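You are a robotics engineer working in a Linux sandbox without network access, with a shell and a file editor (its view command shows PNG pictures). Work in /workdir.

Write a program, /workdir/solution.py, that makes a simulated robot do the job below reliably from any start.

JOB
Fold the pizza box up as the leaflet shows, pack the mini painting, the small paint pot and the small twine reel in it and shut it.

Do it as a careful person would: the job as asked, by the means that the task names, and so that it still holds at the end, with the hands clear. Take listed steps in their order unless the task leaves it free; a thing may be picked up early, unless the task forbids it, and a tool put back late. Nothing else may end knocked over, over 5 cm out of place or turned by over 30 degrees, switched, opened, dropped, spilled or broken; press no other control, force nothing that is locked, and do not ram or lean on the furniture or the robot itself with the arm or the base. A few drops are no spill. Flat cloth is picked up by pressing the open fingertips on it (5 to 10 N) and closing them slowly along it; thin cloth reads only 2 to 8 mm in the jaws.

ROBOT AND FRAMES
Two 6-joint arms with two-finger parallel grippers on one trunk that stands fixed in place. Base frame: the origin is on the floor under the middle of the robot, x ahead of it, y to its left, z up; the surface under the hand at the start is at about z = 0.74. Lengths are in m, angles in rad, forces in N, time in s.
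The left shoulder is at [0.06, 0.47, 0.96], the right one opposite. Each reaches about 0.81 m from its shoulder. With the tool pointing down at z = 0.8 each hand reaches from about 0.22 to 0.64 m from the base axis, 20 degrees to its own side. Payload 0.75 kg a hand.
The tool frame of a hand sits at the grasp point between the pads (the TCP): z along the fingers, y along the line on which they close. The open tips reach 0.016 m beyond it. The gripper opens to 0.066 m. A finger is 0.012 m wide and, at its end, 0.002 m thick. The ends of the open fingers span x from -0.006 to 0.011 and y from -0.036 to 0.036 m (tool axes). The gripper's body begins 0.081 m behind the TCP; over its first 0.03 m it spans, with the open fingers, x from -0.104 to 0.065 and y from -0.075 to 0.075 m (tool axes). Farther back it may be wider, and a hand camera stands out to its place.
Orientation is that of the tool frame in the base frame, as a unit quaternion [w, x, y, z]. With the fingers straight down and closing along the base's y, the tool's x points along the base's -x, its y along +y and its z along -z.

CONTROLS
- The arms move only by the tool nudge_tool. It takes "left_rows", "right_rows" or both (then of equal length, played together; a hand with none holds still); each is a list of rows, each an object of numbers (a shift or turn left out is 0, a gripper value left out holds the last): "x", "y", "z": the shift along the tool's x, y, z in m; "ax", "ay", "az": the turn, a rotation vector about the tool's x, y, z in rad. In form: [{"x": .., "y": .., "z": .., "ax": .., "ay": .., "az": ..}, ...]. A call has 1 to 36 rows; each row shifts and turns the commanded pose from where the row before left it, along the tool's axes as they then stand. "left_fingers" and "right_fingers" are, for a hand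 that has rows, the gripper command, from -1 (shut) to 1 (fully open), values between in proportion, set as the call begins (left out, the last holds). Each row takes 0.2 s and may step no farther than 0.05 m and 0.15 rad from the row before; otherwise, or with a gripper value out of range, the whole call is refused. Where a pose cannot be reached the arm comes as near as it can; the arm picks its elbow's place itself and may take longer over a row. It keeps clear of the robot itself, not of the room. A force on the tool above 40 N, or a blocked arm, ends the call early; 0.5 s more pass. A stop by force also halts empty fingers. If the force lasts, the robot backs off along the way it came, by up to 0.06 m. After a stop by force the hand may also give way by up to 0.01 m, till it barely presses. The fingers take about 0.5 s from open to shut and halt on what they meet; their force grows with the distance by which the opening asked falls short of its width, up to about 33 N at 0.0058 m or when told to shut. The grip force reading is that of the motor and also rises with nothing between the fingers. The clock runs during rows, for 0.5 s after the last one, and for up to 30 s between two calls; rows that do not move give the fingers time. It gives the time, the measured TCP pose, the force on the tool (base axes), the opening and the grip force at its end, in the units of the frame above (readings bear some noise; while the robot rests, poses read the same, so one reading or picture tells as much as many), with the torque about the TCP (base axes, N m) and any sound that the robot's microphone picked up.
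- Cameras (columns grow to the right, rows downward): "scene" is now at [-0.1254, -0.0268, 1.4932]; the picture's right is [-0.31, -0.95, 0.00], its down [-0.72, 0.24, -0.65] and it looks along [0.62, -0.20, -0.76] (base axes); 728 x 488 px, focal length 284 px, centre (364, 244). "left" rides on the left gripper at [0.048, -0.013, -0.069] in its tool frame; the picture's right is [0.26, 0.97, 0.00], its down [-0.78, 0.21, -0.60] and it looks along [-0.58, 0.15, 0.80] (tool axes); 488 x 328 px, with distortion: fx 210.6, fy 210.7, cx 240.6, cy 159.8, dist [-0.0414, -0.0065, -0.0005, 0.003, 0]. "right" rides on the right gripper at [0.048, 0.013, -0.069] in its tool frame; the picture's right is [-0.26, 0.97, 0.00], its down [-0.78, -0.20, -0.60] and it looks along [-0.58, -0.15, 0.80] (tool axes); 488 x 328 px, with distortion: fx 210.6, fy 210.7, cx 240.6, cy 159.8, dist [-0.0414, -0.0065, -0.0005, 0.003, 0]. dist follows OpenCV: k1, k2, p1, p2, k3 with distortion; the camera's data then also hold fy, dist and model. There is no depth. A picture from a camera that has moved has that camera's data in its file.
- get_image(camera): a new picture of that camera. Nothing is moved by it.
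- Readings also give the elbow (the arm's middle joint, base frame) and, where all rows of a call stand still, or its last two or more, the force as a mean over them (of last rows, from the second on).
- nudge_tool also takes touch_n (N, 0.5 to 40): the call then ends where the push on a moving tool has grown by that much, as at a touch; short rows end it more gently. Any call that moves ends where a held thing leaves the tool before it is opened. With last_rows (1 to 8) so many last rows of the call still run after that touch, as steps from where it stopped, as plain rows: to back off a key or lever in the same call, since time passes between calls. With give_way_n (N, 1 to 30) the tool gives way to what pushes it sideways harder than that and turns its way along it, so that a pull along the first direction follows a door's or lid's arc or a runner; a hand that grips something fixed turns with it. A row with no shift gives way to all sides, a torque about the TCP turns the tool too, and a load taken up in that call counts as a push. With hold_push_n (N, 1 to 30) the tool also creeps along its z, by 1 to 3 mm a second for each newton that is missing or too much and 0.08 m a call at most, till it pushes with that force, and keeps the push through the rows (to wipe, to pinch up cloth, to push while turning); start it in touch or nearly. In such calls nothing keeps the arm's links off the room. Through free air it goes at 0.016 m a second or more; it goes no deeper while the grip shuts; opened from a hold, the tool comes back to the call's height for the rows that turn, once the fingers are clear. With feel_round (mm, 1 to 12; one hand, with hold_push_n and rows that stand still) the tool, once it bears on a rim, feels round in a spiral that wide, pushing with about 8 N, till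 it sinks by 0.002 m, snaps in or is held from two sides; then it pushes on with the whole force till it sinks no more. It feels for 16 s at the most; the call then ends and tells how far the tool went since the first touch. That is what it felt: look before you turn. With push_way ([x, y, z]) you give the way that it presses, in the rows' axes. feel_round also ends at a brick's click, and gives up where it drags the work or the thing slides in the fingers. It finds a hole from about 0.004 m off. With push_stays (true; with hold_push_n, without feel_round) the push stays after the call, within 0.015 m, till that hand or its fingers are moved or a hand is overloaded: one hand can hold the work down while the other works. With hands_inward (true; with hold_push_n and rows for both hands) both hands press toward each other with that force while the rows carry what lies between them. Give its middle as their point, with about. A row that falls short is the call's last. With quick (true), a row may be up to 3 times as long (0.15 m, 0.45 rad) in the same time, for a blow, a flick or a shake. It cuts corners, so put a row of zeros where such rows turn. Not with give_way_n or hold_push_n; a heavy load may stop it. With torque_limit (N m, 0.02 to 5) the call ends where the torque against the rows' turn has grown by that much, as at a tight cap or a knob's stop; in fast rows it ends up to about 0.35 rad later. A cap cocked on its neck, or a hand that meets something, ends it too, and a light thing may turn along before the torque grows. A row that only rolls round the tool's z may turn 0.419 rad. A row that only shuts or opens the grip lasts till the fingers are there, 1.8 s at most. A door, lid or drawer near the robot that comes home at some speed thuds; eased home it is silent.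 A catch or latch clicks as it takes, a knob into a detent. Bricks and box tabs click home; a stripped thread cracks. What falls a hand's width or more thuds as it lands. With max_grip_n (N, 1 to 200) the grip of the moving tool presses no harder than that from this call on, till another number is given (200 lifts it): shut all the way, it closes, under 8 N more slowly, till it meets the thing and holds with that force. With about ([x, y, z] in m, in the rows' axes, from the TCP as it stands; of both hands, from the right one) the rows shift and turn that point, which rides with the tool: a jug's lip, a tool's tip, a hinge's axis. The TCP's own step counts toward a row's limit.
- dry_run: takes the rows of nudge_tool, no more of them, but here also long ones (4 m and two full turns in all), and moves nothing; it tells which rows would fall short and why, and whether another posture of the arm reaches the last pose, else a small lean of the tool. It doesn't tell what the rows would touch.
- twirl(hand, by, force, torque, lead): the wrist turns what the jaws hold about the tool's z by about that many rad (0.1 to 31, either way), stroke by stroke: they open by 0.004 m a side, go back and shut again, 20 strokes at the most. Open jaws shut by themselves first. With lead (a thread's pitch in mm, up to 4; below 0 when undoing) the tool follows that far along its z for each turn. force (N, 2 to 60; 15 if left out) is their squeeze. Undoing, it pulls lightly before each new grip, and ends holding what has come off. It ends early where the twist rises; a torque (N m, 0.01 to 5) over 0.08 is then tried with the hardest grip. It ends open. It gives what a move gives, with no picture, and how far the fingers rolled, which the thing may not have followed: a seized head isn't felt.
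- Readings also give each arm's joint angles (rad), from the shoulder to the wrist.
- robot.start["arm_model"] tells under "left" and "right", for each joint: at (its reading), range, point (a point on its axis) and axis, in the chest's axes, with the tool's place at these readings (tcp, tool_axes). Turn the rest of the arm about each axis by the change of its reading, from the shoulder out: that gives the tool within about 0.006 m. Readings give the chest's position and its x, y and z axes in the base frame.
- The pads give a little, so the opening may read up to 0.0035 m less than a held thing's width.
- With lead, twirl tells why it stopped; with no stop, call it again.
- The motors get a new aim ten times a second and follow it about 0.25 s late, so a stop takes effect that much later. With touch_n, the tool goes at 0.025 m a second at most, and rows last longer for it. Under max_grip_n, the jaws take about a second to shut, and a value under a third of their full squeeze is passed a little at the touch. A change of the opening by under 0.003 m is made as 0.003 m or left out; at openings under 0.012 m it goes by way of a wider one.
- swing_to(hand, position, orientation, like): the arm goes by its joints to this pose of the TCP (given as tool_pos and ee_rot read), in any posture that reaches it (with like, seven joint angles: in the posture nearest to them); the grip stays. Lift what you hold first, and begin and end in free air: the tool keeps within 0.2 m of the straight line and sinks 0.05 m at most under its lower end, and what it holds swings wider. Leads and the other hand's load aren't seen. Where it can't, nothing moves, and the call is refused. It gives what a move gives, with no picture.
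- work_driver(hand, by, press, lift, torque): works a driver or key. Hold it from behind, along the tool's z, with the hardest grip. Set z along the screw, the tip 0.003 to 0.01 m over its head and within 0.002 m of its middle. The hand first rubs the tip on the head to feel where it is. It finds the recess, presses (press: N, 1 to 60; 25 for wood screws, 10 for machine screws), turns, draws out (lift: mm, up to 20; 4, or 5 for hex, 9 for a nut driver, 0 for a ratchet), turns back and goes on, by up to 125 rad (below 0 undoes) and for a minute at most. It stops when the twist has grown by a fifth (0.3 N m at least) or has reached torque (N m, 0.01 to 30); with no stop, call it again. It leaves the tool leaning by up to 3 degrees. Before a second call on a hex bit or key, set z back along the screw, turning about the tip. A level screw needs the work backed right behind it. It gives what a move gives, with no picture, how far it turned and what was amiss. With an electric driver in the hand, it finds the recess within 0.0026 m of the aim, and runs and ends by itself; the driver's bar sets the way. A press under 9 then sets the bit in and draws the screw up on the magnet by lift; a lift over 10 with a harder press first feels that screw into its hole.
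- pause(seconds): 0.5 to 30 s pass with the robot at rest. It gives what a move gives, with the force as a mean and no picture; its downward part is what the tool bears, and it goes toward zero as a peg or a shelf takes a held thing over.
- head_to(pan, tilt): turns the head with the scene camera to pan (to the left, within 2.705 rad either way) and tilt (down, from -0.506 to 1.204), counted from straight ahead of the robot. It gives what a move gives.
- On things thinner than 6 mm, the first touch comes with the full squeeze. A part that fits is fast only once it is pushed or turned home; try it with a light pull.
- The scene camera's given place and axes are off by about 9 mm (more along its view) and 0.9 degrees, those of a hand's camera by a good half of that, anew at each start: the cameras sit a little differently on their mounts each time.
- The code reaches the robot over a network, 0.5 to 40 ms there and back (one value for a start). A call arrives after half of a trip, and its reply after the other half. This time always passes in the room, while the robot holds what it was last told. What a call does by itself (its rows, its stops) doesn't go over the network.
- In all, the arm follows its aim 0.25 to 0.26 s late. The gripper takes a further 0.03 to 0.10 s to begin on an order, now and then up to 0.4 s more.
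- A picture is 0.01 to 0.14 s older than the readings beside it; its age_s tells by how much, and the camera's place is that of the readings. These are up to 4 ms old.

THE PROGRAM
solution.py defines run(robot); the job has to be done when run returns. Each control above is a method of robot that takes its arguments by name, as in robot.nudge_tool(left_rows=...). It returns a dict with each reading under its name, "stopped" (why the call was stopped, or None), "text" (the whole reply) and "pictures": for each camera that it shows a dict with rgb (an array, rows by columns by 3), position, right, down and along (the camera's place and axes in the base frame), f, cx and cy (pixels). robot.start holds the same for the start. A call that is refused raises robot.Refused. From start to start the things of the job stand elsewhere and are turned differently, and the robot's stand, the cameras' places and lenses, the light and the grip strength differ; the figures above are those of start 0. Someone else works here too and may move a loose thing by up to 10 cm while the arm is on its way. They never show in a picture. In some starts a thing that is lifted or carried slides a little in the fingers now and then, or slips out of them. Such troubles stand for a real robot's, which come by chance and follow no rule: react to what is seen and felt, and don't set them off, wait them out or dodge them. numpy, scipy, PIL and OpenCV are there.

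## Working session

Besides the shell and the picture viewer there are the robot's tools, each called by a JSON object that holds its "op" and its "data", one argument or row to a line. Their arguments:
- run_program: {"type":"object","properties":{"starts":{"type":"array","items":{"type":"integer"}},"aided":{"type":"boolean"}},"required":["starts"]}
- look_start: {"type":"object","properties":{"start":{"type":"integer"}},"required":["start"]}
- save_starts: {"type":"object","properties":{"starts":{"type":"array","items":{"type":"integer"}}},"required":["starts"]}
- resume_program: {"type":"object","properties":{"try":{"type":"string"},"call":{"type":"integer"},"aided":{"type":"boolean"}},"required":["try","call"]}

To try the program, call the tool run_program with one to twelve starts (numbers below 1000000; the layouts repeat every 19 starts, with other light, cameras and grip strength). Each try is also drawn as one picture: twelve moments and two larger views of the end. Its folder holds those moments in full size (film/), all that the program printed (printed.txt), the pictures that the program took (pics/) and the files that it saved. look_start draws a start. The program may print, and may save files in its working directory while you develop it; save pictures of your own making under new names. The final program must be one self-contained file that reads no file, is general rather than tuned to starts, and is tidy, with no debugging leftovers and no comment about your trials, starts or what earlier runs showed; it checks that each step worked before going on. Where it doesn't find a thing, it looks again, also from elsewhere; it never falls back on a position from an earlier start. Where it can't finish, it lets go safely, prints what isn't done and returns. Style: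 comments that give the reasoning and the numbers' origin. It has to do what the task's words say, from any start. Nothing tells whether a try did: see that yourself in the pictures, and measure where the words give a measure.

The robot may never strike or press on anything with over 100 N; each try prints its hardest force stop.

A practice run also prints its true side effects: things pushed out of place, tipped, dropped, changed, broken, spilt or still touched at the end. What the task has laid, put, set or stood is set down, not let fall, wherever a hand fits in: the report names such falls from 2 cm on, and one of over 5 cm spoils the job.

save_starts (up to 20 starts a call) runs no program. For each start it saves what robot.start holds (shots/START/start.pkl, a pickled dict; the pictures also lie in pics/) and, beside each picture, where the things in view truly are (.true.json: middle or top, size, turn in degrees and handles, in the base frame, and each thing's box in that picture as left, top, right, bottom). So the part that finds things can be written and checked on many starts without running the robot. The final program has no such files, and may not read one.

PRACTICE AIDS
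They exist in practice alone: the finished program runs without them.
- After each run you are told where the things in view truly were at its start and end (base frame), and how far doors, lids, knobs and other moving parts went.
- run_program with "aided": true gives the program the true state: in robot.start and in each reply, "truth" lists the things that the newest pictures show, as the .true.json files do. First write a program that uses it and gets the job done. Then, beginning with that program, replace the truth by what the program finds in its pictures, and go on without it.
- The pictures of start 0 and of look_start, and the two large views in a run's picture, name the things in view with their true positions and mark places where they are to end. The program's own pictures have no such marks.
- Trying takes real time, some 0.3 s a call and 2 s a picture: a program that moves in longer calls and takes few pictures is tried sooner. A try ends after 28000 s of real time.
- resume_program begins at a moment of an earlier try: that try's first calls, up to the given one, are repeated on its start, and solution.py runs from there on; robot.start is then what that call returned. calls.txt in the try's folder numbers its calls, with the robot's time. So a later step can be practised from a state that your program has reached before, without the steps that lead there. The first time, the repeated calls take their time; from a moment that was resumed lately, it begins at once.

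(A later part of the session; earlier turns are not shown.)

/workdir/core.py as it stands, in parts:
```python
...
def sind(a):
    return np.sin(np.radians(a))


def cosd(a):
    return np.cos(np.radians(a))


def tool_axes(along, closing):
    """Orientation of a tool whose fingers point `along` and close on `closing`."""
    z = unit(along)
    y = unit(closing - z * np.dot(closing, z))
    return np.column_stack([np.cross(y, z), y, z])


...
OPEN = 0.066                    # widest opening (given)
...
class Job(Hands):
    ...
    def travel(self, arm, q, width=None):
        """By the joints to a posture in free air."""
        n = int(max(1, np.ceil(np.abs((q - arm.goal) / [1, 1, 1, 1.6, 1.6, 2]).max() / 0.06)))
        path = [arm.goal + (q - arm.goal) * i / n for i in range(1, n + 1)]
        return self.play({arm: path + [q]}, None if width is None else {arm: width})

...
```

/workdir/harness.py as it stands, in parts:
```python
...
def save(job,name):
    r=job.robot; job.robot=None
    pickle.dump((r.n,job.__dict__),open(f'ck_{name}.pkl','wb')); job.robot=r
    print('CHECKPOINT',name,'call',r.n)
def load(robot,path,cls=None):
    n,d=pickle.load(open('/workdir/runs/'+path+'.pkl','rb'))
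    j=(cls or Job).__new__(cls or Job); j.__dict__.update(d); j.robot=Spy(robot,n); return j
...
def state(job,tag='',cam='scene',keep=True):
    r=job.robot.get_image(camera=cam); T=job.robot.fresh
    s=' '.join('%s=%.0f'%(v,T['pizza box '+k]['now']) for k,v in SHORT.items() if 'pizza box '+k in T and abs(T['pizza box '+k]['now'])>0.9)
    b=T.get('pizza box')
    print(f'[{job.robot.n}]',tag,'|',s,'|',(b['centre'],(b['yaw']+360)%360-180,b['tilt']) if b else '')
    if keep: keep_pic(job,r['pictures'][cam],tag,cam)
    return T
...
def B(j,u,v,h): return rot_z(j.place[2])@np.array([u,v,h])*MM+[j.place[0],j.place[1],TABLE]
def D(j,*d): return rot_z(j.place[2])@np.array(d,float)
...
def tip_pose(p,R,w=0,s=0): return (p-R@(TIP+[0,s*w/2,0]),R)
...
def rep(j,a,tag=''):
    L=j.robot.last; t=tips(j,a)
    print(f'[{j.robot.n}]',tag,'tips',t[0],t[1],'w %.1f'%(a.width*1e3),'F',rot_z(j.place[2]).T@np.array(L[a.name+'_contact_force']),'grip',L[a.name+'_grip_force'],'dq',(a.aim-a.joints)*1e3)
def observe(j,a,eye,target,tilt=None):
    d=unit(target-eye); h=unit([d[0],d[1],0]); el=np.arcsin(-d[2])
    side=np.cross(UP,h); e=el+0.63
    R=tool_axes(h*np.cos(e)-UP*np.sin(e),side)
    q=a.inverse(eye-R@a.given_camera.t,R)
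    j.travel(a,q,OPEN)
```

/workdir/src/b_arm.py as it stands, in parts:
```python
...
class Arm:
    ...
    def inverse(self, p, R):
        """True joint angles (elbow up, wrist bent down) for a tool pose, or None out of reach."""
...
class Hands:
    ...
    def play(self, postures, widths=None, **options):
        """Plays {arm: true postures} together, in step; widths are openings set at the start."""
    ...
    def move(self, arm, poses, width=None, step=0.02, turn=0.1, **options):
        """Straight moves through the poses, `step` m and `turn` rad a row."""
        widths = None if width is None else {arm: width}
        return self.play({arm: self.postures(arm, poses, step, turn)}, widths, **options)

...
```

View /workdir/runs/009_start12/sheet.png

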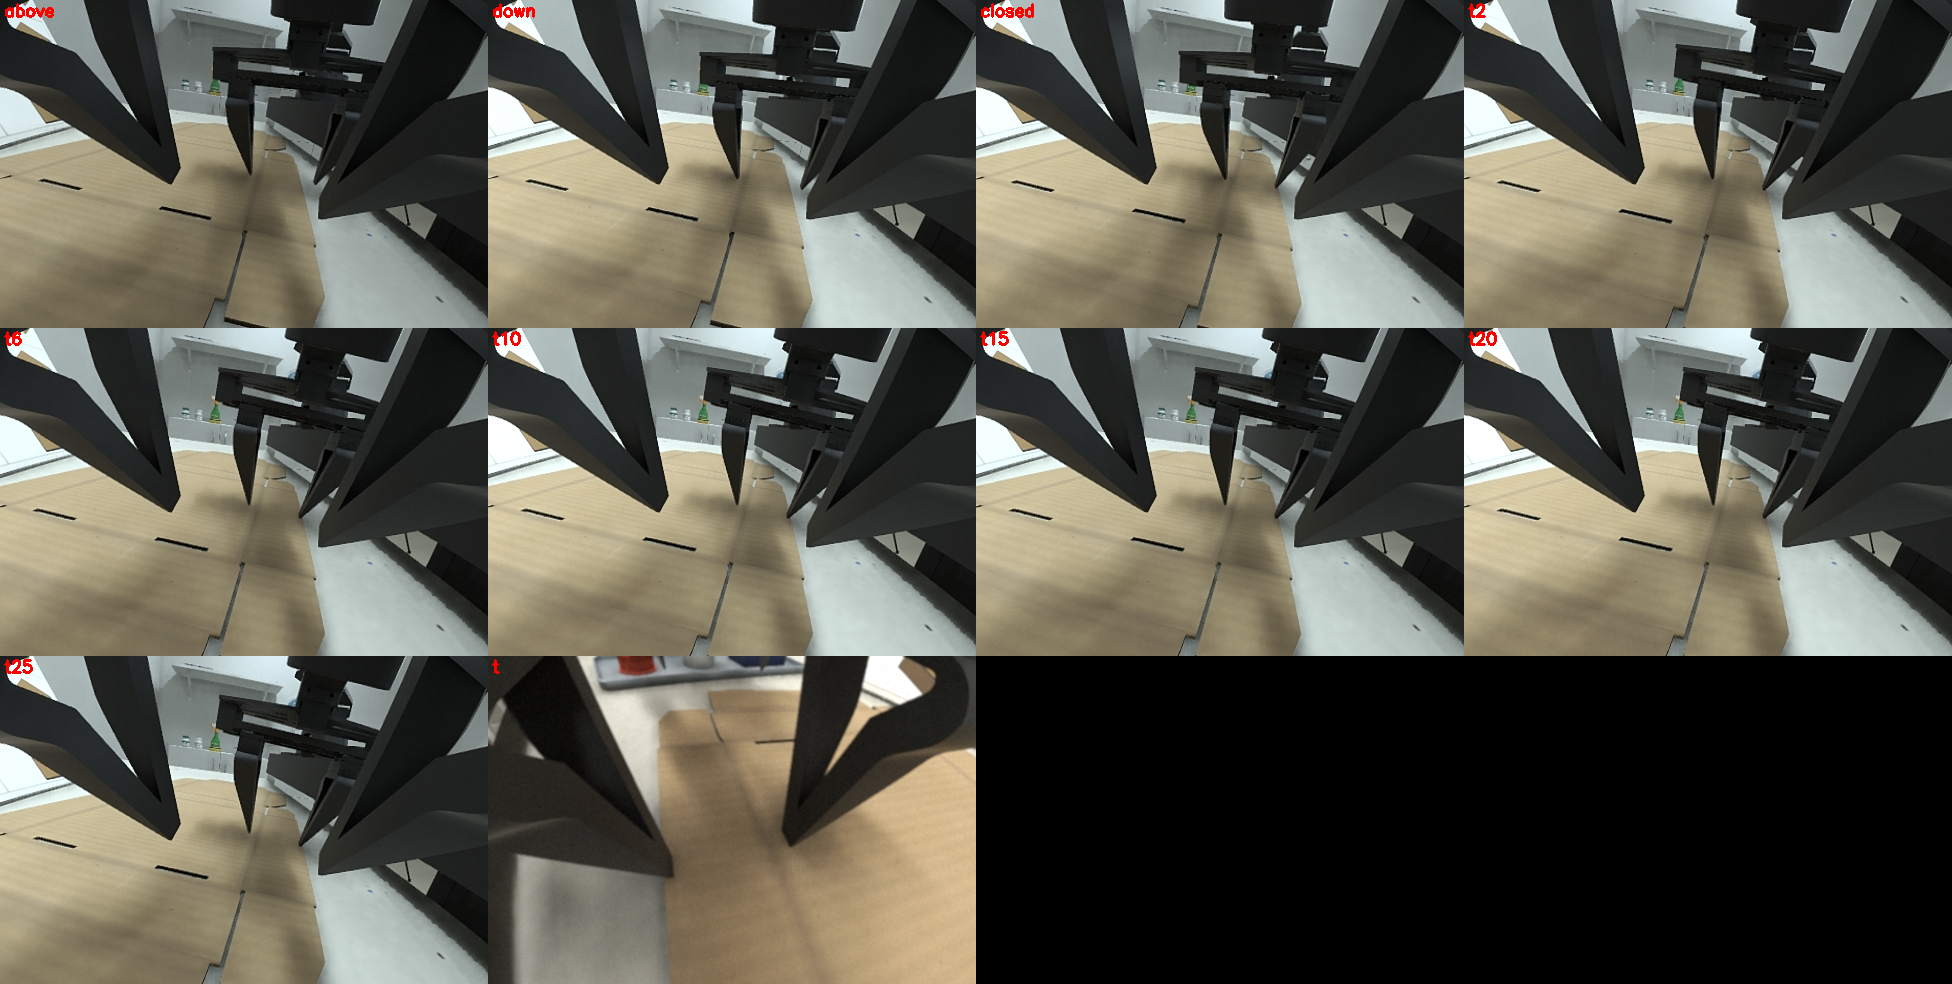

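```bash
cd /workdir && cat > solution.py <<'EOF'
import sys; sys.path.insert(0,'/workdir')
from harness import *
def run(robot):
    j=load(robot,'008_start12/ck_cal'); a=j.arms['right']; l=j.arms['left']
    observe(j,l,B(j,-135,200,70),B(j,-115,0,10))
    def R_(t): return tool_axes(D(j,-sind(t),0,-cosd(t)),D(j,-1,0,0))   # +y finger is the outer (near) one
    R=R_(-2.6)
    j.travel(a,a.inverse(*tip_pose(B(j,-84,0,60),R,OPEN,-1)),OPEN)
    j.move(a,[tip_pose(B(j,-84,0,8),R,OPEN,-1)],step=0.01); rep(j,a,'above')
    for h in (4,2,0):
        j.move(a,[tip_pose(B(j,-84,0,h),R,OPEN,-1)]); rep(j,a,'h%d'%h)
    state(j,'down','left')
    save(j,'down')
    w=0.054
    j.play({a:[a.inverse(*tip_pose(B(j,-84,0,0),R,w,-1))]*4},{a:w-0.003},max_grip_n=4); rep(j,a,'closed')
    state(j,'closed','left')
    for t in (2,6,10,15,20,25):
        j.move(a,[tip_pose(B(j,-84,0,0),R_(t),w,-1)]); rep(j,a,'t%d'%t)
        state(j,'t%d'%t,'left')
    state(j,'t','right')
EOF
```

```text
(no output)
```

{"op": "resume_program", "data": {
  "try": "008_start12",
  "call": 34,
  "aided": true
}}

```text
start 12: the program ran to its end; ended at 98 s after 22 calls; force stops 0; side effects: none; picture: runs/010_start12/film.png
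truly, at the start (base frame, m): pizza box middle [0.368, -0.109, 0.741], turned 165.0 degrees; mini painting middle [0.455, 0.193, 0.752], turned -92.0 degrees; pizza box inside top [0.367, -0.11, 0.743], turned 165.0 degrees; small paint pot middle [0.365, 0.197, 0.754], turned -92.0 degrees; small twine reel middle [0.288, 0.199, 0.754], turned -92.0 degrees; pizza box right side middle [0.256, -0.079, 0.741], turned to 0.0 degrees (shut 90.0, open 0.0); pizza box right front ear middle [0.287, 0.039, 0.741], turned to -0.0 degrees (shut 90.0, open 0.0); pizza box front wall middle [0.399, 0.008, 0.741], turned to -0.0 degrees (shut 90.0, open 0.0); pizza box right back ear middle [0.226, -0.196, 0.741], turned to 0.0 degrees (shut 90.0, open 0.0); pizza box wall top middle [0.406, 0.034, 0.741], turned to -0.0 degrees (shut 90.0, open 0.0); pizza box inner wall middle [0.412, 0.06, 0.741], turned to 0.0 degrees (shut 90.0, open 0.0); pizza box back wall middle [0.337, -0.226, 0.741], turned to -0.0 degrees (shut 90.0, open 0.0); pizza box left side middle [0.48, -0.138, 0.741], turned to 0.0 degrees (shut 90.0, open 0.0); pizza box left front ear middle [0.511, -0.02, 0.741], turned to -0.0 degrees (shut 90.0, open 0.0); pizza box left back ear middle [0.449, -0.255, 0.741], turned to 0.0 degrees (shut 90.0, open 0.0); kit tray middle [0.375, 0.196, 0.745], turned -92.0 degrees
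truly, at the end (base frame, m): pizza box middle [0.368, -0.109, 0.741], turned 165.0 degrees; mini painting middle [0.455, 0.193, 0.752], turned -92.0 degrees; pizza box inside top [0.367, -0.11, 0.743], turned 165.0 degrees; small paint pot middle [0.365, 0.197, 0.754], turned -92.0 degrees; small twine reel middle [0.288, 0.199, 0.754], turned -92.0 degrees; pizza box right front ear middle [0.287, 0.039, 0.741], turned to -0.0 degrees (shut 90.0, open 0.0); pizza box right side middle [0.256, -0.079, 0.741], turned to 0.0 degrees (shut 90.0, open 0.0); pizza box front wall middle [0.399, 0.008, 0.741], turned to -0.0 degrees (shut 90.0, open 0.0); pizza box wall top middle [0.406, 0.034, 0.741], turned to -0.0 degrees (shut 90.0, open 0.0); pizza box right back ear middle [0.226, -0.196, 0.741], turned to 0.0 degrees (shut 90.0, open 0.0); pizza box inner wall middle [0.412, 0.06, 0.741], turned to 0.0 degrees (shut 90.0, open 0.0); pizza box back wall middle [0.337, -0.226, 0.741], turned to -0.0 degrees (shut 90.0, open 0.0); kit tray middle [0.375, 0.196, 0.745], turned -92.0 degrees; pizza box left side middle [0.48, -0.138, 0.741], turned to 0.0 degrees (shut 90.0, open 0.0); pizza box left front ear middle [0.511, -0.02, 0.741], turned to -0.0 degrees (shut 90.0, open 0.0); pizza box right lid wing middle [0.204, -0.313, 0.741], turned to 0.0 degrees (shut 90.0, open 0.0)
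truly, parts that move: pizza box right side turns from 90 (shut) to 0 (open) degrees: 0 at the start, 0 to 0 on the way, 0 at the end; pizza box right front ear turns from 90 (shut) to 0 (open) degrees: -0 at the start, -0 to -0 on the way, -0 at the end; pizza box front wall turns from 90 (shut) to 0 (open) degrees: -0 at the start, -0 to -0 on the way, -0 at the end; pizza box right back ear turns from 90 (shut) to 0 (open) degrees: 0 at the start, 0 to 0 on the way, 0 at the end; pizza box wall top turns from 90 (shut) to 0 (open) degrees: -0 at the start, -0 to -0 on the way, -0 at the end; pizza box inner wall turns from 90 (shut) to 0 (open) degrees: 0 at the start, 0 to 0 on the way, 0 at the end; pizza box back wall turns from 90 (shut) to 0 (open) degrees: -0 at the start, -0 to -0 on the way, -0 at the end; pizza box left side turns from 90 (shut) to 0 (open) degrees: 0 at the start, 0 to 0 on the way, 0 at the end
   [37] right hand out of reach, approached as far as the arm can: row 6 (row 6: the arm would meet the robot's body; short by 0.007 m and 0.0 rad)
[37] above tips [-152.9    0.6   11.7] [-87.    1.   14.9] w 66.0 F [-0.9  0.9  2.5] grip 0.0 dq [ -6.1   8.2   6.8  -0.5 -26.4  -0.9]
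   [38] right hand out of reach, approached as far as the arm can: row 1 (row 1: the arm would meet the robot's body; short by 0.004 m and 0.0 rad)
[38] h4 tips [-152.9    0.5   11.6] [-87.    0.9  14.7] w 66.0 F [-0.7  0.8  3.5] grip 0.0 dq [ -6.   16.9   6.8  -1.  -35.5  -0.1]
[39] h2 tips [-153.     0.4   11.5] [-87.    0.7  14.6] w 66.0 F [-0.5  0.9  2.9] grip 0.1 dq [ -6.1  21.4   6.4  -1.3 -40.1   0.3]
[40] h0 tips [-152.9    0.3   11.4] [-87.    0.6  14.5] w 66.0 F [-0.3  0.8  4.1] grip 0.0 dq [ -6.   25.9   6.2  -1.6 -44.6   0.7]
[41] down |  | ([0.368, -0.109, 0.741], -15.0, 0)
CHECKPOINT down call 41
[42] closed tips [-134.1    0.5   13. ] [-82.9   0.8  15.4] w 51.2 F [-1.3 -8.2  2.6] grip 0.0 dq [  1.8  25.3  -2.5  -3.3 -41.3   7.9]
[43] closed |  | ([0.368, -0.109, 0.741], -15.0, 0)
[44] t2 tips [-135.7    1.5   17. ] [-84.5   1.5  15.4] w 51.2 F [-1.6 -8.4  2.1] grip 0.1 dq [ -2.9  26.   -5.5   9.4 -33.4  -8.6]
[45] t2 |  | ([0.368, -0.109, 0.741], -15.0, 0)
[46] t6 tips [-134.7    0.    21. ] [-83.7  -0.1  15.9] w 51.2 F [-1.4 -8.   1.5] grip 0.0 dq [ -1.2  30.3 -12.4  13.6 -29.4 -14.4]
[47] t6 |  | ([0.368, -0.109, 0.741], -15.0, 0)
[48] t10 tips [-134.5    0.4   24.1] [-84.    0.5  15.6] w 51.2 F [-3.1 -7.7  1.8] grip 0.0 dq [ -3.1  28.3 -10.7  17.  -27.8 -17.3]
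[49] t10 |  | ([0.368, -0.109, 0.741], -15.0, 0)
[50] t15 tips [-132.1    0.6   29.3] [-82.6   0.6  16.3] w 51.2 F [-3.  -7.3  2.4] grip 0.1 dq [  1.5  30.  -12.3  12.8 -24.3 -14.1]
[51] t15 |  | ([0.368, -0.109, 0.741], -15.0, 0)
[52] t20 tips [-131.7    0.9   33.6] [-83.5   0.9  16.3] w 51.2 F [-2.  -6.   2.1] grip 0.0 dq [ -0.9  27.1  -8.3  14.4 -28.1 -19.4]
[53] t20 |  | ([0.368, -0.109, 0.741], -15.0, 0)
[54] t25 tips [-129.9    0.3   37.2] [-83.3   0.2  15.9] w 51.2 F [-3.4 -8.   1.9] grip 0.0 dq [ -1.8  28.4 -12.8  17.3 -21.8 -23.2]
[55] t25 |  | ([0.368, -0.109, 0.741], -15.0, 0)
[56] t |  | ([0.368, -0.109, 0.741], -15.0, 0)
```

View /workdir/runs/010_start12/sheet.png

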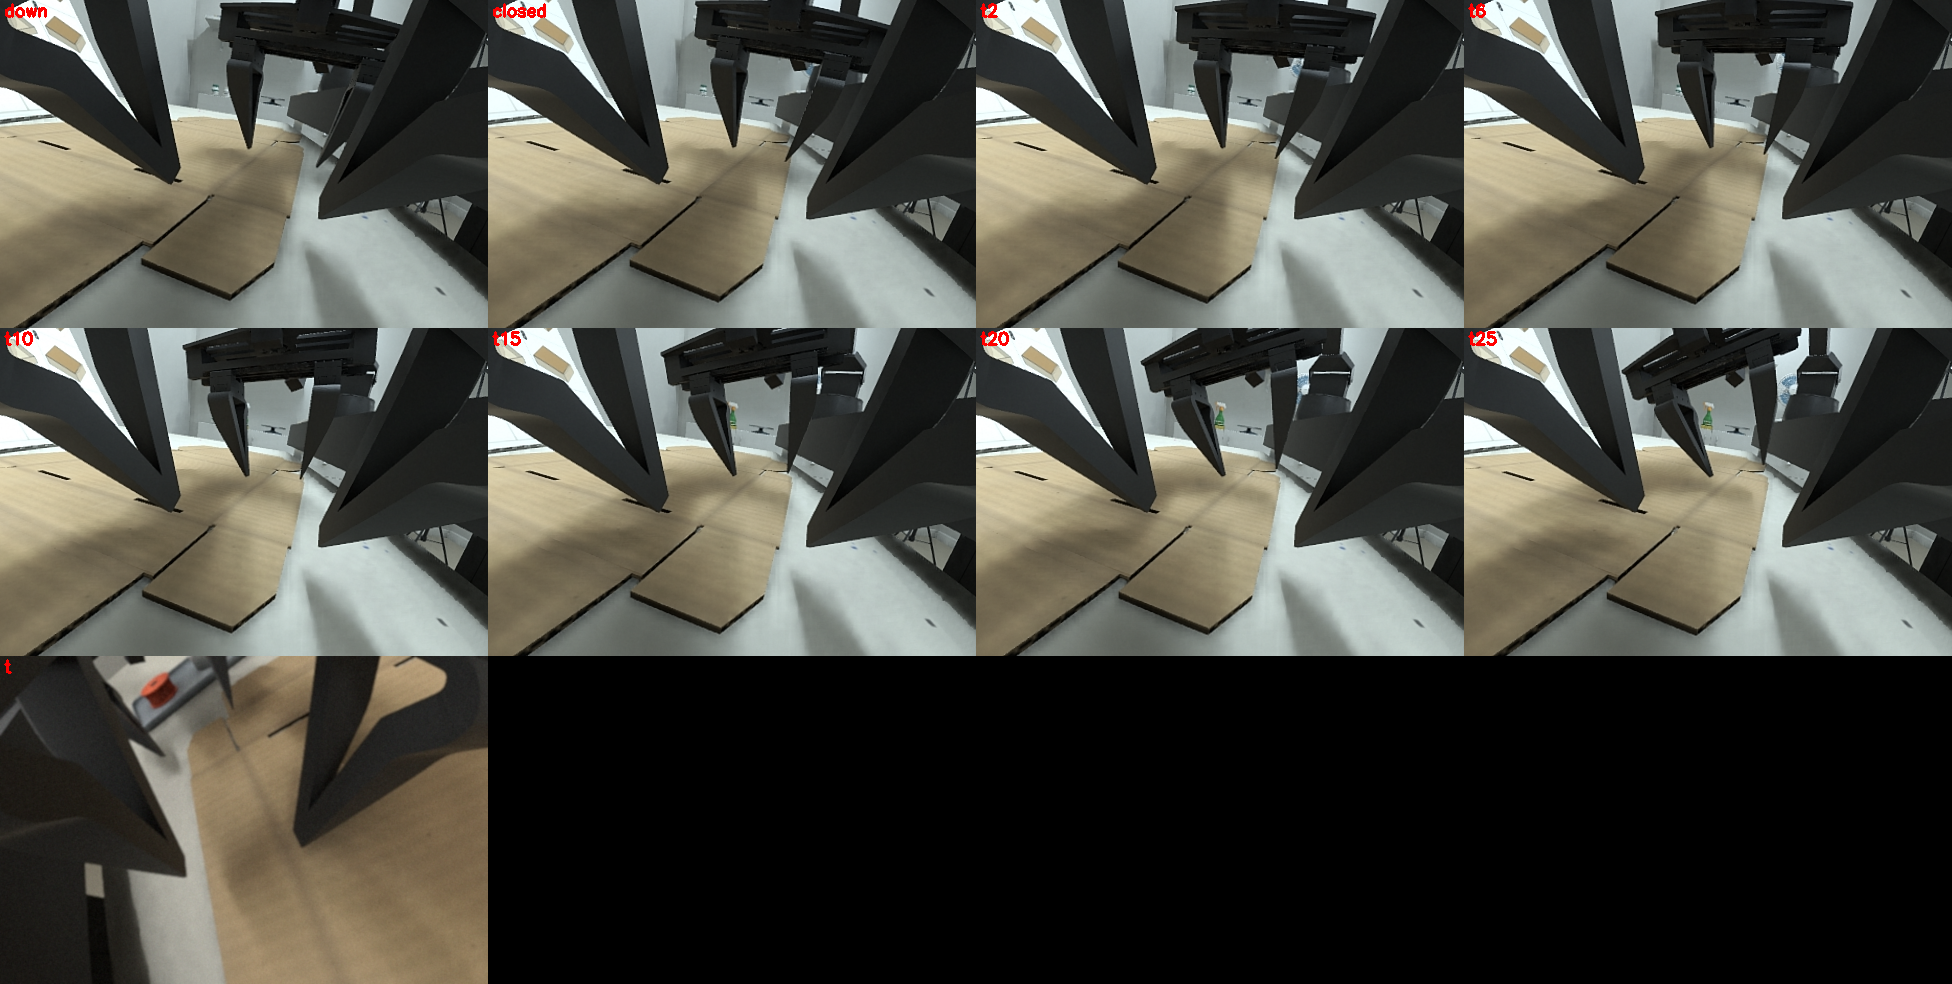

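```bash
cd /workdir && cat > solution.py <<'EOF'
import sys; sys.path.insert(0,'/workdir')
from harness import *
def run(robot):
    j=load(robot,'008_start12/ck_cal'); a=j.arms['right']; l=j.arms['left']
    observe(j,l,B(j,40,200,70),B(j,115,0,10))
    def R_(t): return tool_axes(D(j,sind(t),0,-cosd(t)),D(j,-1,0,0))   # -y finger is the outer (far) one
    R=R_(-2.6)
    j.travel(a,a.inverse(*tip_pose(B(j,84,0,60),R,OPEN,1)),OPEN)
    j.move(a,[tip_pose(B(j,84,0,8),R,OPEN,1)],step=0.01); rep(j,a,'above')
    for h in (4,2,0):
        j.move(a,[tip_pose(B(j,84,0,h),R,OPEN,1)]); rep(j,a,'h%d'%h)
    state(j,'down','left')
    save(j,'down')
    w=0.054
    j.play({a:[a.inverse(*tip_pose(B(j,84,0,0),R,w,1))]*4},{a:w-0.003},max_grip_n=4); rep(j,a,'closed')
    state(j,'closed','left')
    for t in (2,6,10,15,20,25):
        j.move(a,[tip_pose(B(j,84,0,0),R_(t),w,1)]); rep(j,a,'t%d'%t)
        state(j,'t%d'%t,'left')
    state(j,'t','right')
EOF
```

```text
(no output)
```

{"op": "resume_program", "data": {
  "try": "008_start12",
  "call": 34,
  "aided": true
}}

```text
start 12: the program ran to its end; ended at 97 s after 22 calls; force stops 0; side effects: kit box is still touched; picture: runs/011_start12/film.png
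truly, at the start (base frame, m): pizza box middle [0.368, -0.109, 0.741], turned 165.0 degrees; mini painting middle [0.455, 0.193, 0.752], turned -92.0 degrees; pizza box inside top [0.367, -0.11, 0.743], turned 165.0 degrees; small paint pot middle [0.365, 0.197, 0.754], turned -92.0 degrees; small twine reel middle [0.288, 0.199, 0.754], turned -92.0 degrees; pizza box right side middle [0.256, -0.079, 0.741], turned to 0.0 degrees (shut 90.0, open 0.0); pizza box right front ear middle [0.287, 0.039, 0.741], turned to -0.0 degrees (shut 90.0, open 0.0); pizza box front wall middle [0.399, 0.008, 0.741], turned to -0.0 degrees (shut 90.0, open 0.0); pizza box right back ear middle [0.226, -0.196, 0.741], turned to 0.0 degrees (shut 90.0, open 0.0); pizza box wall top middle [0.406, 0.034, 0.741], turned to -0.0 degrees (shut 90.0, open 0.0); pizza box inner wall middle [0.412, 0.06, 0.741], turned to 0.0 degrees (shut 90.0, open 0.0); pizza box back wall middle [0.337, -0.226, 0.741], turned to -0.0 degrees (shut 90.0, open 0.0); pizza box left side middle [0.48, -0.138, 0.741], turned to 0.0 degrees (shut 90.0, open 0.0); pizza box left front ear middle [0.511, -0.02, 0.741], turned to -0.0 degrees (shut 90.0, open 0.0); pizza box left back ear middle [0.449, -0.255, 0.741], turned to 0.0 degrees (shut 90.0, open 0.0); kit tray middle [0.375, 0.196, 0.745], turned -92.0 degrees
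truly, at the end (base frame, m): pizza box middle [0.369, -0.108, 0.741], turned 165.0 degrees; mini painting middle [0.455, 0.193, 0.752], turned -92.0 degrees; pizza box inside top [0.369, -0.11, 0.743], turned 165.0 degrees; small paint pot middle [0.365, 0.197, 0.754], turned -92.0 degrees; small twine reel middle [0.288, 0.199, 0.754], turned -92.0 degrees; pizza box left side middle [0.481, -0.137, 0.742], turned to 0.3 degrees (shut 90.0, open 0.0); pizza box left front ear middle [0.512, -0.019, 0.742], turned to 0.0 degrees (shut 90.0, open 0.0); pizza box front wall middle [0.4, 0.009, 0.742], turned to 0.0 degrees (shut 90.0, open 0.0); pizza box wall top middle [0.407, 0.035, 0.742], turned to -0.0 degrees (shut 90.0, open 0.0); pizza box inner wall middle [0.414, 0.061, 0.742], turned to -0.0 degrees (shut 90.0, open 0.0); pizza box left back ear middle [0.451, -0.254, 0.742], turned to 0.1 degrees (shut 90.0, open 0.0); pizza box back wall middle [0.339, -0.225, 0.741], turned to 0.0 degrees (shut 90.0, open 0.0); box leaflet middle [0.643, -0.112, 0.873], turned -87.0 degrees; pizza box right front ear middle [0.289, 0.04, 0.742], turned to 0.0 degrees (shut 90.0, open 0.0); pizza box right side middle [0.258, -0.079, 0.742], turned to 0.0 degrees (shut 90.0, open 0.0); kit tray middle [0.375, 0.196, 0.745], turned -92.0 degrees
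truly, parts that move: pizza box right side turns from 90 (shut) to 0 (open) degrees: 0 at the start, 0 to 0 on the way, 0 at the end; pizza box right front ear turns from 90 (shut) to 0 (open) degrees: -0 at the start, -0 to -0 on the way, 0 at the end; pizza box front wall turns from 90 (shut) to 0 (open) degrees: -0 at the start, -0 to -0 on the way, 0 at the end; pizza box right back ear turns from 90 (shut) to 0 (open) degrees: 0 at the start, 0 to 0 on the way, 0 at the end; pizza box wall top turns from 90 (shut) to 0 (open) degrees: -0 at the start, -0 to -0 on the way, -0 at the end; pizza box inner wall turns from 90 (shut) to 0 (open) degrees: 0 at the start, 0 to 0 on the way, -0 at the end; pizza box back wall turns from 90 (shut) to 0 (open) degrees: -0 at the start, -0 to -0 on the way, 0 at the end; pizza box left side turns from 90 (shut) to 0 (open) degrees: 0 at the start, 0 to 0.3 on the way, 0.3 at the end
[37] above tips [84.7 -0.9  6.8] [150.6  -0.7   4. ] w 66.0 F [-2.1 -3.1  3.2] grip 0.1 dq [  1.9 -11.    5.4   3.4  -7.4  -2.5]
[38] h4 tips [85.4  0.   4.4] [151.3   0.2   1.8] w 66.0 F [0.4 1.6 3.3] grip 0.0 dq [ 1.8 -8.1  5.8  3.5 -5.8 -2.8]
[39] h2 tips [85.5  0.1  4.1] [151.4   0.4   1.6] w 66.0 F [-0.6 -1.9  8.6] grip 0.0 dq [ 1.8 -4.3  5.   3.6 -7.4 -3. ]
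[40] h0 tips [85.6  0.1  4.1] [151.5   0.5   1.6] w 66.0 F [-1.1 -2.8 11.6] grip 0.1 dq [  1.9  -0.8   5.2   3.6 -11.   -1.1]
[41] down |  | ([0.368, -0.109, 0.741], -15.0, 0)
CHECKPOINT down call 41
[42] closed tips [89.4  1.5  4.3] [140.9   1.5   2.6] w 51.5 F [ 3.2  2.3 -2.6] grip 0.3 dq [  4.6 -33.3  11.8   3.2  -7.6   1.9]
[43] closed |  | ([0.37, -0.108, 0.741], -15.0, 0)
[44] t2 tips [89.5  1.6  4.3] [140.9   1.5   6.2] w 51.5 F [ 6.6  9.4 -0.6] grip 0.2 dq [  7.8 -37.1  19.1  -5.9 -15.6   8.5]
[45] t2 |  | ([0.37, -0.108, 0.741], -15.0, 0)
[46] t6 tips [89.4  1.5  4.6] [140.3   1.4  10.1] w 51.2 F [8.1 9.1 0.1] grip 0.1 dq [  7.6 -34.6  15.7  -5.6 -13.2   9.2]
[47] t6 |  | ([0.37, -0.108, 0.741], -15.0, 0)
[48] t10 tips [89.5  1.6  4.6] [139.9   1.7  13.6] w 51.2 F [ 6.5  8.9 -0.1] grip 0.1 dq [  7.6 -35.4  17.6  -6.1 -14.6  12.9]
[49] t10 |  | ([0.37, -0.108, 0.741], -15.0, 0)
[50] t15 tips [89.6  1.8  4.9] [139.    1.5  18.3] w 51.2 F [ 5.5  8.8 -1. ] grip 0.0 dq [  8.2 -34.   17.   -8.  -14.2  10.6]
[51] t15 |  | ([0.37, -0.108, 0.741], -15.0, 0)
[52] t20 tips [89.2  1.6  5.2] [137.3   1.2  22.8] w 51.2 F [ 5.8 10.1 -1.9] grip 0.1 dq [  8.9 -29.9  10.5  -9.9  -7.   10. ]
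[53] t20 |  | ([0.37, -0.108, 0.741], -15.0, 0)
[54] t25 tips [89.   1.7  5.3] [135.3   1.5  27. ] w 51.2 F [ 4.1  7.  -1.6] grip 0.1 dq [  8.1 -30.2  11.7  -9.6  -8.6  13.6]
[55] t25 |  | ([0.369, -0.108, 0.741], -15.0, 0)
[56] t |  | ([0.369, -0.108, 0.741], -15.0, 0)
```

View /workdir/runs/011_start12/sheet.png

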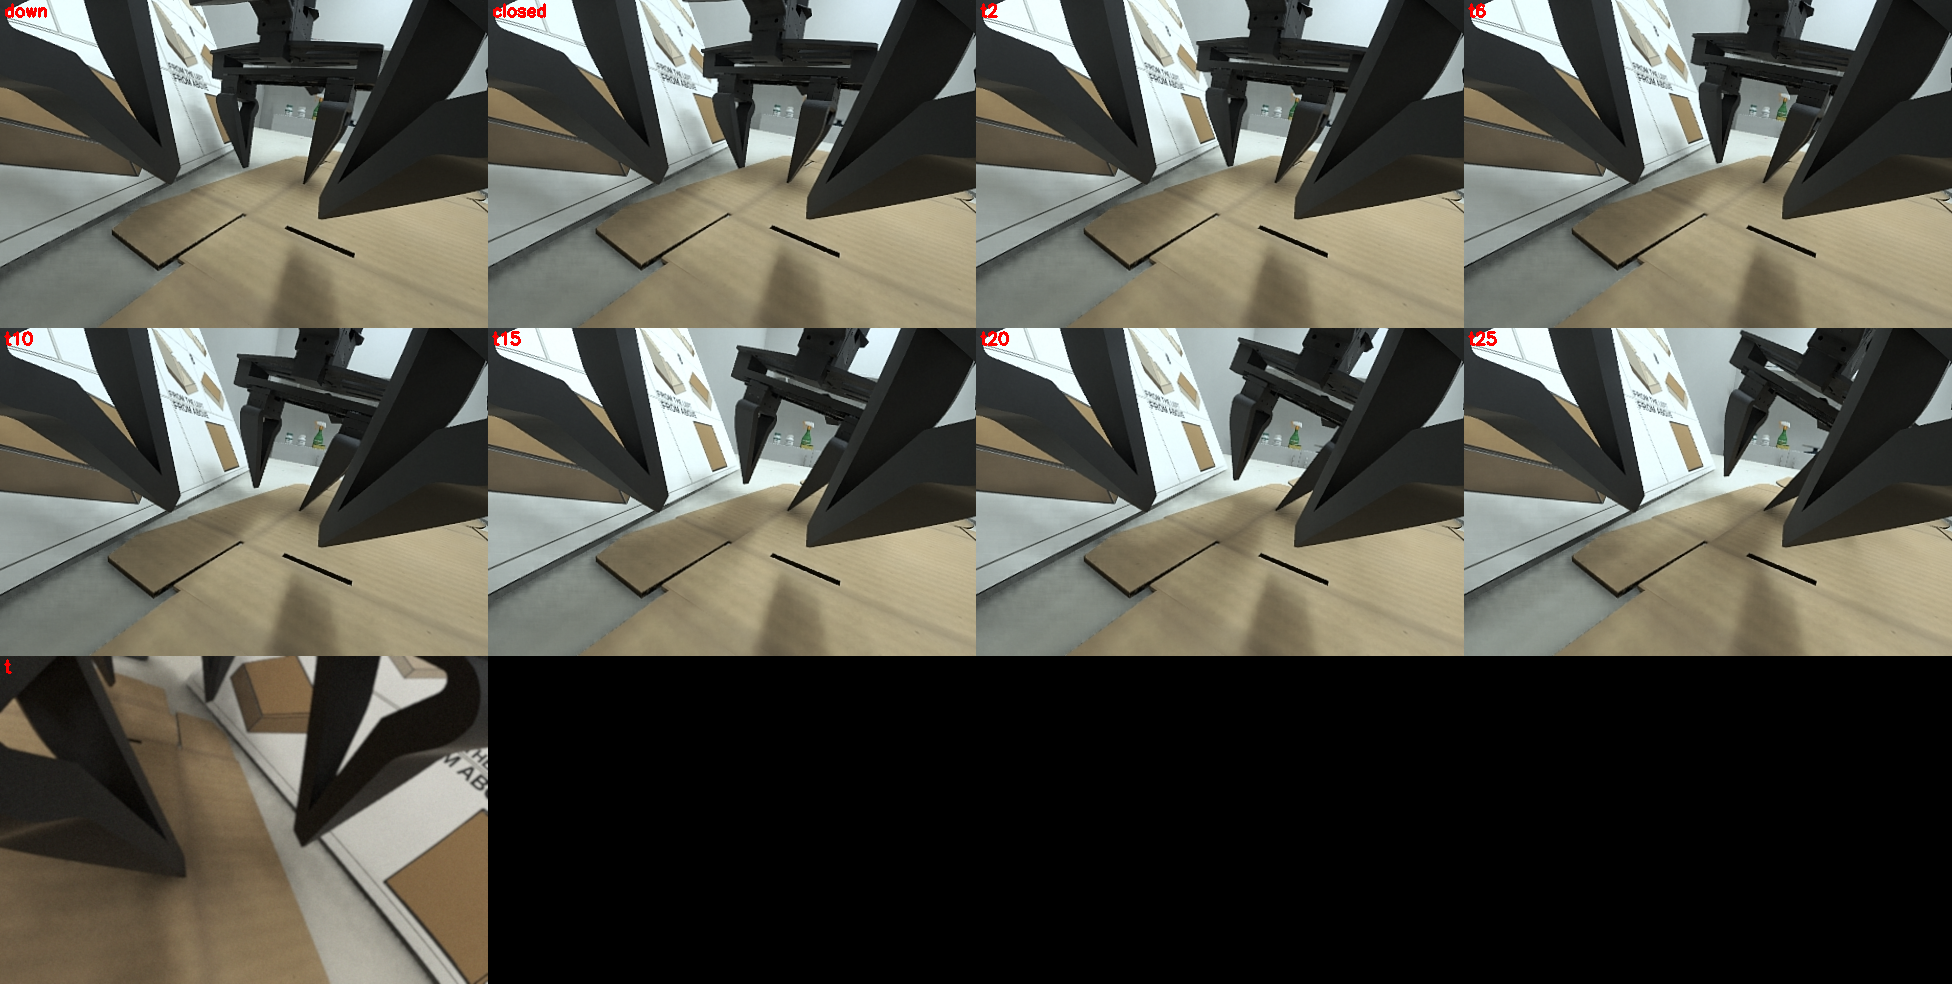

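```bash
cd /workdir && cat > solution.py <<'EOF'
import sys; sys.path.insert(0,'/workdir')
from harness import *
def run(robot):
    j=load(robot,'008_start12/ck_cal'); a=j.arms['right']; l=j.arms['left']
    observe(j,l,B(j,40,200,70),B(j,115,0,10))
    def R_(t): return tool_axes(D(j,sind(t),0,-cosd(t)),D(j,-1,0,0))   # -y finger is the outer (far) one
    R=R_(-2.6); w=0.060; ua=83
    j.travel(a,a.inverse(*tip_pose(B(j,ua,0,60),R,w,1)),w)
    j.move(a,[tip_pose(B(j,ua,0,8),R,w,1)],step=0.01); rep(j,a,'above')
    j.move(a,[tip_pose(B(j,ua,0,0),R,w,1)],step=0.003); rep(j,a,'down')
    state(j,'down','left')
    w=0.054
    j.play({a:[a.inverse(*tip_pose(B(j,ua,0,0),R,w,1))]*6},{a:0},max_grip_n=4); rep(j,a,'closed')
    state(j,'closed','left')
    for t in (2,6,10,15,20,25,30,35,40):
        j.move(a,[tip_pose(B(j,ua,0,0),R_(t),a.width-0.001,1)]); rep(j,a,'t%d'%t)
        state(j,'t%d'%t,'left')
    state(j,'t','right')
EOF
```

```text
(no output)
```

{"op": "resume_program", "data": {
  "try": "008_start12",
  "call": 34,
  "aided": true
}}

```text
start 12: the program ran to its end; ended at 100 s after 26 calls; force stops 0; side effects: kit box left side is still touched; picture: runs/012_start12/film.png
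truly, at the start (base frame, m): pizza box middle [0.368, -0.109, 0.741], turned 165.0 degrees; mini painting middle [0.455, 0.193, 0.752], turned -92.0 degrees; pizza box inside top [0.367, -0.11, 0.743], turned 165.0 degrees; small paint pot middle [0.365, 0.197, 0.754], turned -92.0 degrees; small twine reel middle [0.288, 0.199, 0.754], turned -92.0 degrees; pizza box right side middle [0.256, -0.079, 0.741], turned to 0.0 degrees (shut 90.0, open 0.0); pizza box right front ear middle [0.287, 0.039, 0.741], turned to -0.0 degrees (shut 90.0, open 0.0); pizza box front wall middle [0.399, 0.008, 0.741], turned to -0.0 degrees (shut 90.0, open 0.0); pizza box right back ear middle [0.226, -0.196, 0.741], turned to 0.0 degrees (shut 90.0, open 0.0); pizza box wall top middle [0.406, 0.034, 0.741], turned to -0.0 degrees (shut 90.0, open 0.0); pizza box inner wall middle [0.412, 0.06, 0.741], turned to 0.0 degrees (shut 90.0, open 0.0); pizza box back wall middle [0.337, -0.226, 0.741], turned to -0.0 degrees (shut 90.0, open 0.0); pizza box left side middle [0.48, -0.138, 0.741], turned to 0.0 degrees (shut 90.0, open 0.0); pizza box left front ear middle [0.511, -0.02, 0.741], turned to -0.0 degrees (shut 90.0, open 0.0); pizza box left back ear middle [0.449, -0.255, 0.741], turned to 0.0 degrees (shut 90.0, open 0.0); kit tray middle [0.375, 0.196, 0.745], turned -92.0 degrees
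truly, at the end (base frame, m): pizza box middle [0.346, -0.106, 0.741], turned 168.0 degrees; mini painting middle [0.455, 0.193, 0.752], turned -92.0 degrees; pizza box inside top [0.346, -0.108, 0.743], turned 168.0 degrees; small paint pot middle [0.365, 0.197, 0.754], turned -92.0 degrees; small twine reel middle [0.288, 0.199, 0.754], turned -92.0 degrees; pizza box left side middle [0.459, -0.131, 0.741], turned to -0.0 degrees (shut 90.0, open 0.0); pizza box left front ear middle [0.485, -0.011, 0.742], turned to 0.0 degrees (shut 90.0, open 0.0); pizza box front wall middle [0.372, 0.012, 0.742], turned to 0.0 degrees (shut 90.0, open 0.0); pizza box wall top middle [0.378, 0.039, 0.742], turned to -0.0 degrees (shut 90.0, open 0.0); pizza box left back ear middle [0.434, -0.248, 0.742], turned to 0.0 degrees (shut 90.0, open 0.0); pizza box inner wall middle [0.384, 0.065, 0.742], turned to -0.0 degrees (shut 90.0, open 0.0); pizza box back wall middle [0.321, -0.224, 0.741], turned to 0.0 degrees (shut 90.0, open 0.0); box leaflet middle [0.643, -0.112, 0.873], turned -87.0 degrees; pizza box right side middle [0.233, -0.082, 0.742], turned to -0.0 degrees (shut 90.0, open 0.0); pizza box right front ear middle [0.259, 0.038, 0.742], turned to 0.1 degrees (shut 90.0, open 0.0); kit tray middle [0.375, 0.196, 0.745], turned -92.0 degrees
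truly, parts that move: pizza box right side turns from 90 (shut) to 0 (open) degrees: 0 at the start, 0 to 0 on the way, -0 at the end; pizza box right front ear turns from 90 (shut) to 0 (open) degrees: -0 at the start, -0 to 0.1 on the way, 0.1 at the end; pizza box front wall turns from 90 (shut) to 0 (open) degrees: -0 at the start, -0 to -0 on the way, 0 at the end; pizza box right back ear turns from 90 (shut) to 0 (open) degrees: 0 at the start, 0 to 0 on the way, 0 at the end; pizza box wall top turns from 90 (shut) to 0 (open) degrees: -0 at the start, -0 to -0 on the way, -0 at the end; pizza box inner wall turns from 90 (shut) to 0 (open) degrees: 0 at the start, 0 to 0 on the way, -0 at the end; pizza box back wall turns from 90 (shut) to 0 (open) degrees: -0 at the start, -0 to -0 on the way, 0 at the end; pizza box left side turns from 90 (shut) to 0 (open) degrees: 0 at the start, 0 to 0.6 on the way, -0 at the end
[37] above tips [83.9  0.2  8.2] [144.    0.5   5.6] w 60.1 F [0.1 1.3 2.3] grip 0.0 dq [  1.3 -11.8  12.1   2.7 -12.6  -2.1]
[38] down tips [84.  -0.1  4.3] [144.    0.4   1.9] w 60.1 F [ 1.1 -0.6  9.9] grip 0.2 dq [  1.5  -0.6   5.1   3.  -13.2   2.2]
[39] down |  | ([0.368, -0.109, 0.741], -15.0, 0)
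[40] closed tips [92.6  0.3  4.6] [129.8   0.2   3.3] w 37.2 F [ 1.1  1.1 -1.3] grip 0.4 dq [  1.5 -24.4  -4.4   3.3  -2.9  -1.7]
[41] closed |  | ([0.358, -0.108, 0.742], -14.0, 0)
[42] t2 tips [95.1  1.3  4.4] [113.7   1.3   5.2] w 18.6 F [ 6.8 10.3 -0.5] grip 0.2 dq [  4.2 -31.4   7.4   2.3  -5.3   1.8]
[43] t2 |  | ([0.353, -0.107, 0.741], -13.0, 0)
[44] t6 tips [96.5  2.   4.2] [96.5  2.   4.2] w 0.0 F [ 7.1  9.9 -1.7] grip 25.3 dq [  7.3 -37.   17.1  -1.5  -9.9   3.9]
[45] t6 |  | ([0.352, -0.106, 0.741], -13.0, 0)
[46] t10 tips [90.2  1.   4.5] [90.2  1.   4.5] w 0.0 F [ 7.3  9.3 -0.8] grip 25.5 dq [ 15.3 -33.9  17.7  -8.   -9.8  15.6]
[47] t10 |  | ([0.348, -0.106, 0.741], -13.0, 0)
[48] t15 tips [88.3  0.8  4.8] [88.3  0.8  4.8] w 0.0 F [ 5.9  8.5 -0.8] grip 26.0 dq [ 11.4 -27.9   6.9  -2.6  -2.5   6.3]
[49] t15 |  | ([0.347, -0.106, 0.741], -12.0, 0)
[50] t20 tips [87.9  1.1  4.8] [87.9  1.1  4.8] w 0.0 F [ 4.3  8.2 -1.1] grip 26.1 dq [ 11.3 -28.4   9.4  -5.9  -5.4   9.1]
[51] t20 |  | ([0.347, -0.106, 0.741], -12.0, 0)
[52] t25 tips [87.8  1.2  4.6] [87.8  1.2  4.6] w 0.0 F [ 4.5  8.3 -0.8] grip 26.4 dq [ 11.3 -29.8  12.9  -9.4  -9.2  16.1]
[53] t25 |  | ([0.347, -0.106, 0.741], -12.0, 0)
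[54] t30 tips [87.5  1.4  5. ] [87.5  1.4  5. ] w 0.0 F [1.2 0.1 5.6] grip 25.7 dq [ 9.9  2.2  5.1  1.4 -1.4  4.6]
[55] t30 |  | ([0.346, -0.106, 0.741], -12.0, 0)
[56] t35 tips [87.2  1.5  4.8] [87.2  1.5  4.8] w 0.0 F [0.7 0.5 6.3] grip 25.1 dq [ 9.1 -0.7 11.9 -6.5 -2.6 14.1]
[57] t35 |  | ([0.346, -0.106, 0.741], -12.0, 0)
[58] t40 tips [87.3  1.7  5.1] [87.3  1.7  5.1] w 0.0 F [ 0.7 -0.3  8.6] grip 25.7 dq [10.1  1.3 10.2 -6.7  1.  13.9]
[59] t40 |  | ([0.346, -0.106, 0.741], -12.0, 0)
[60] t |  | ([0.346, -0.106, 0.741], -12.0, 0)
```

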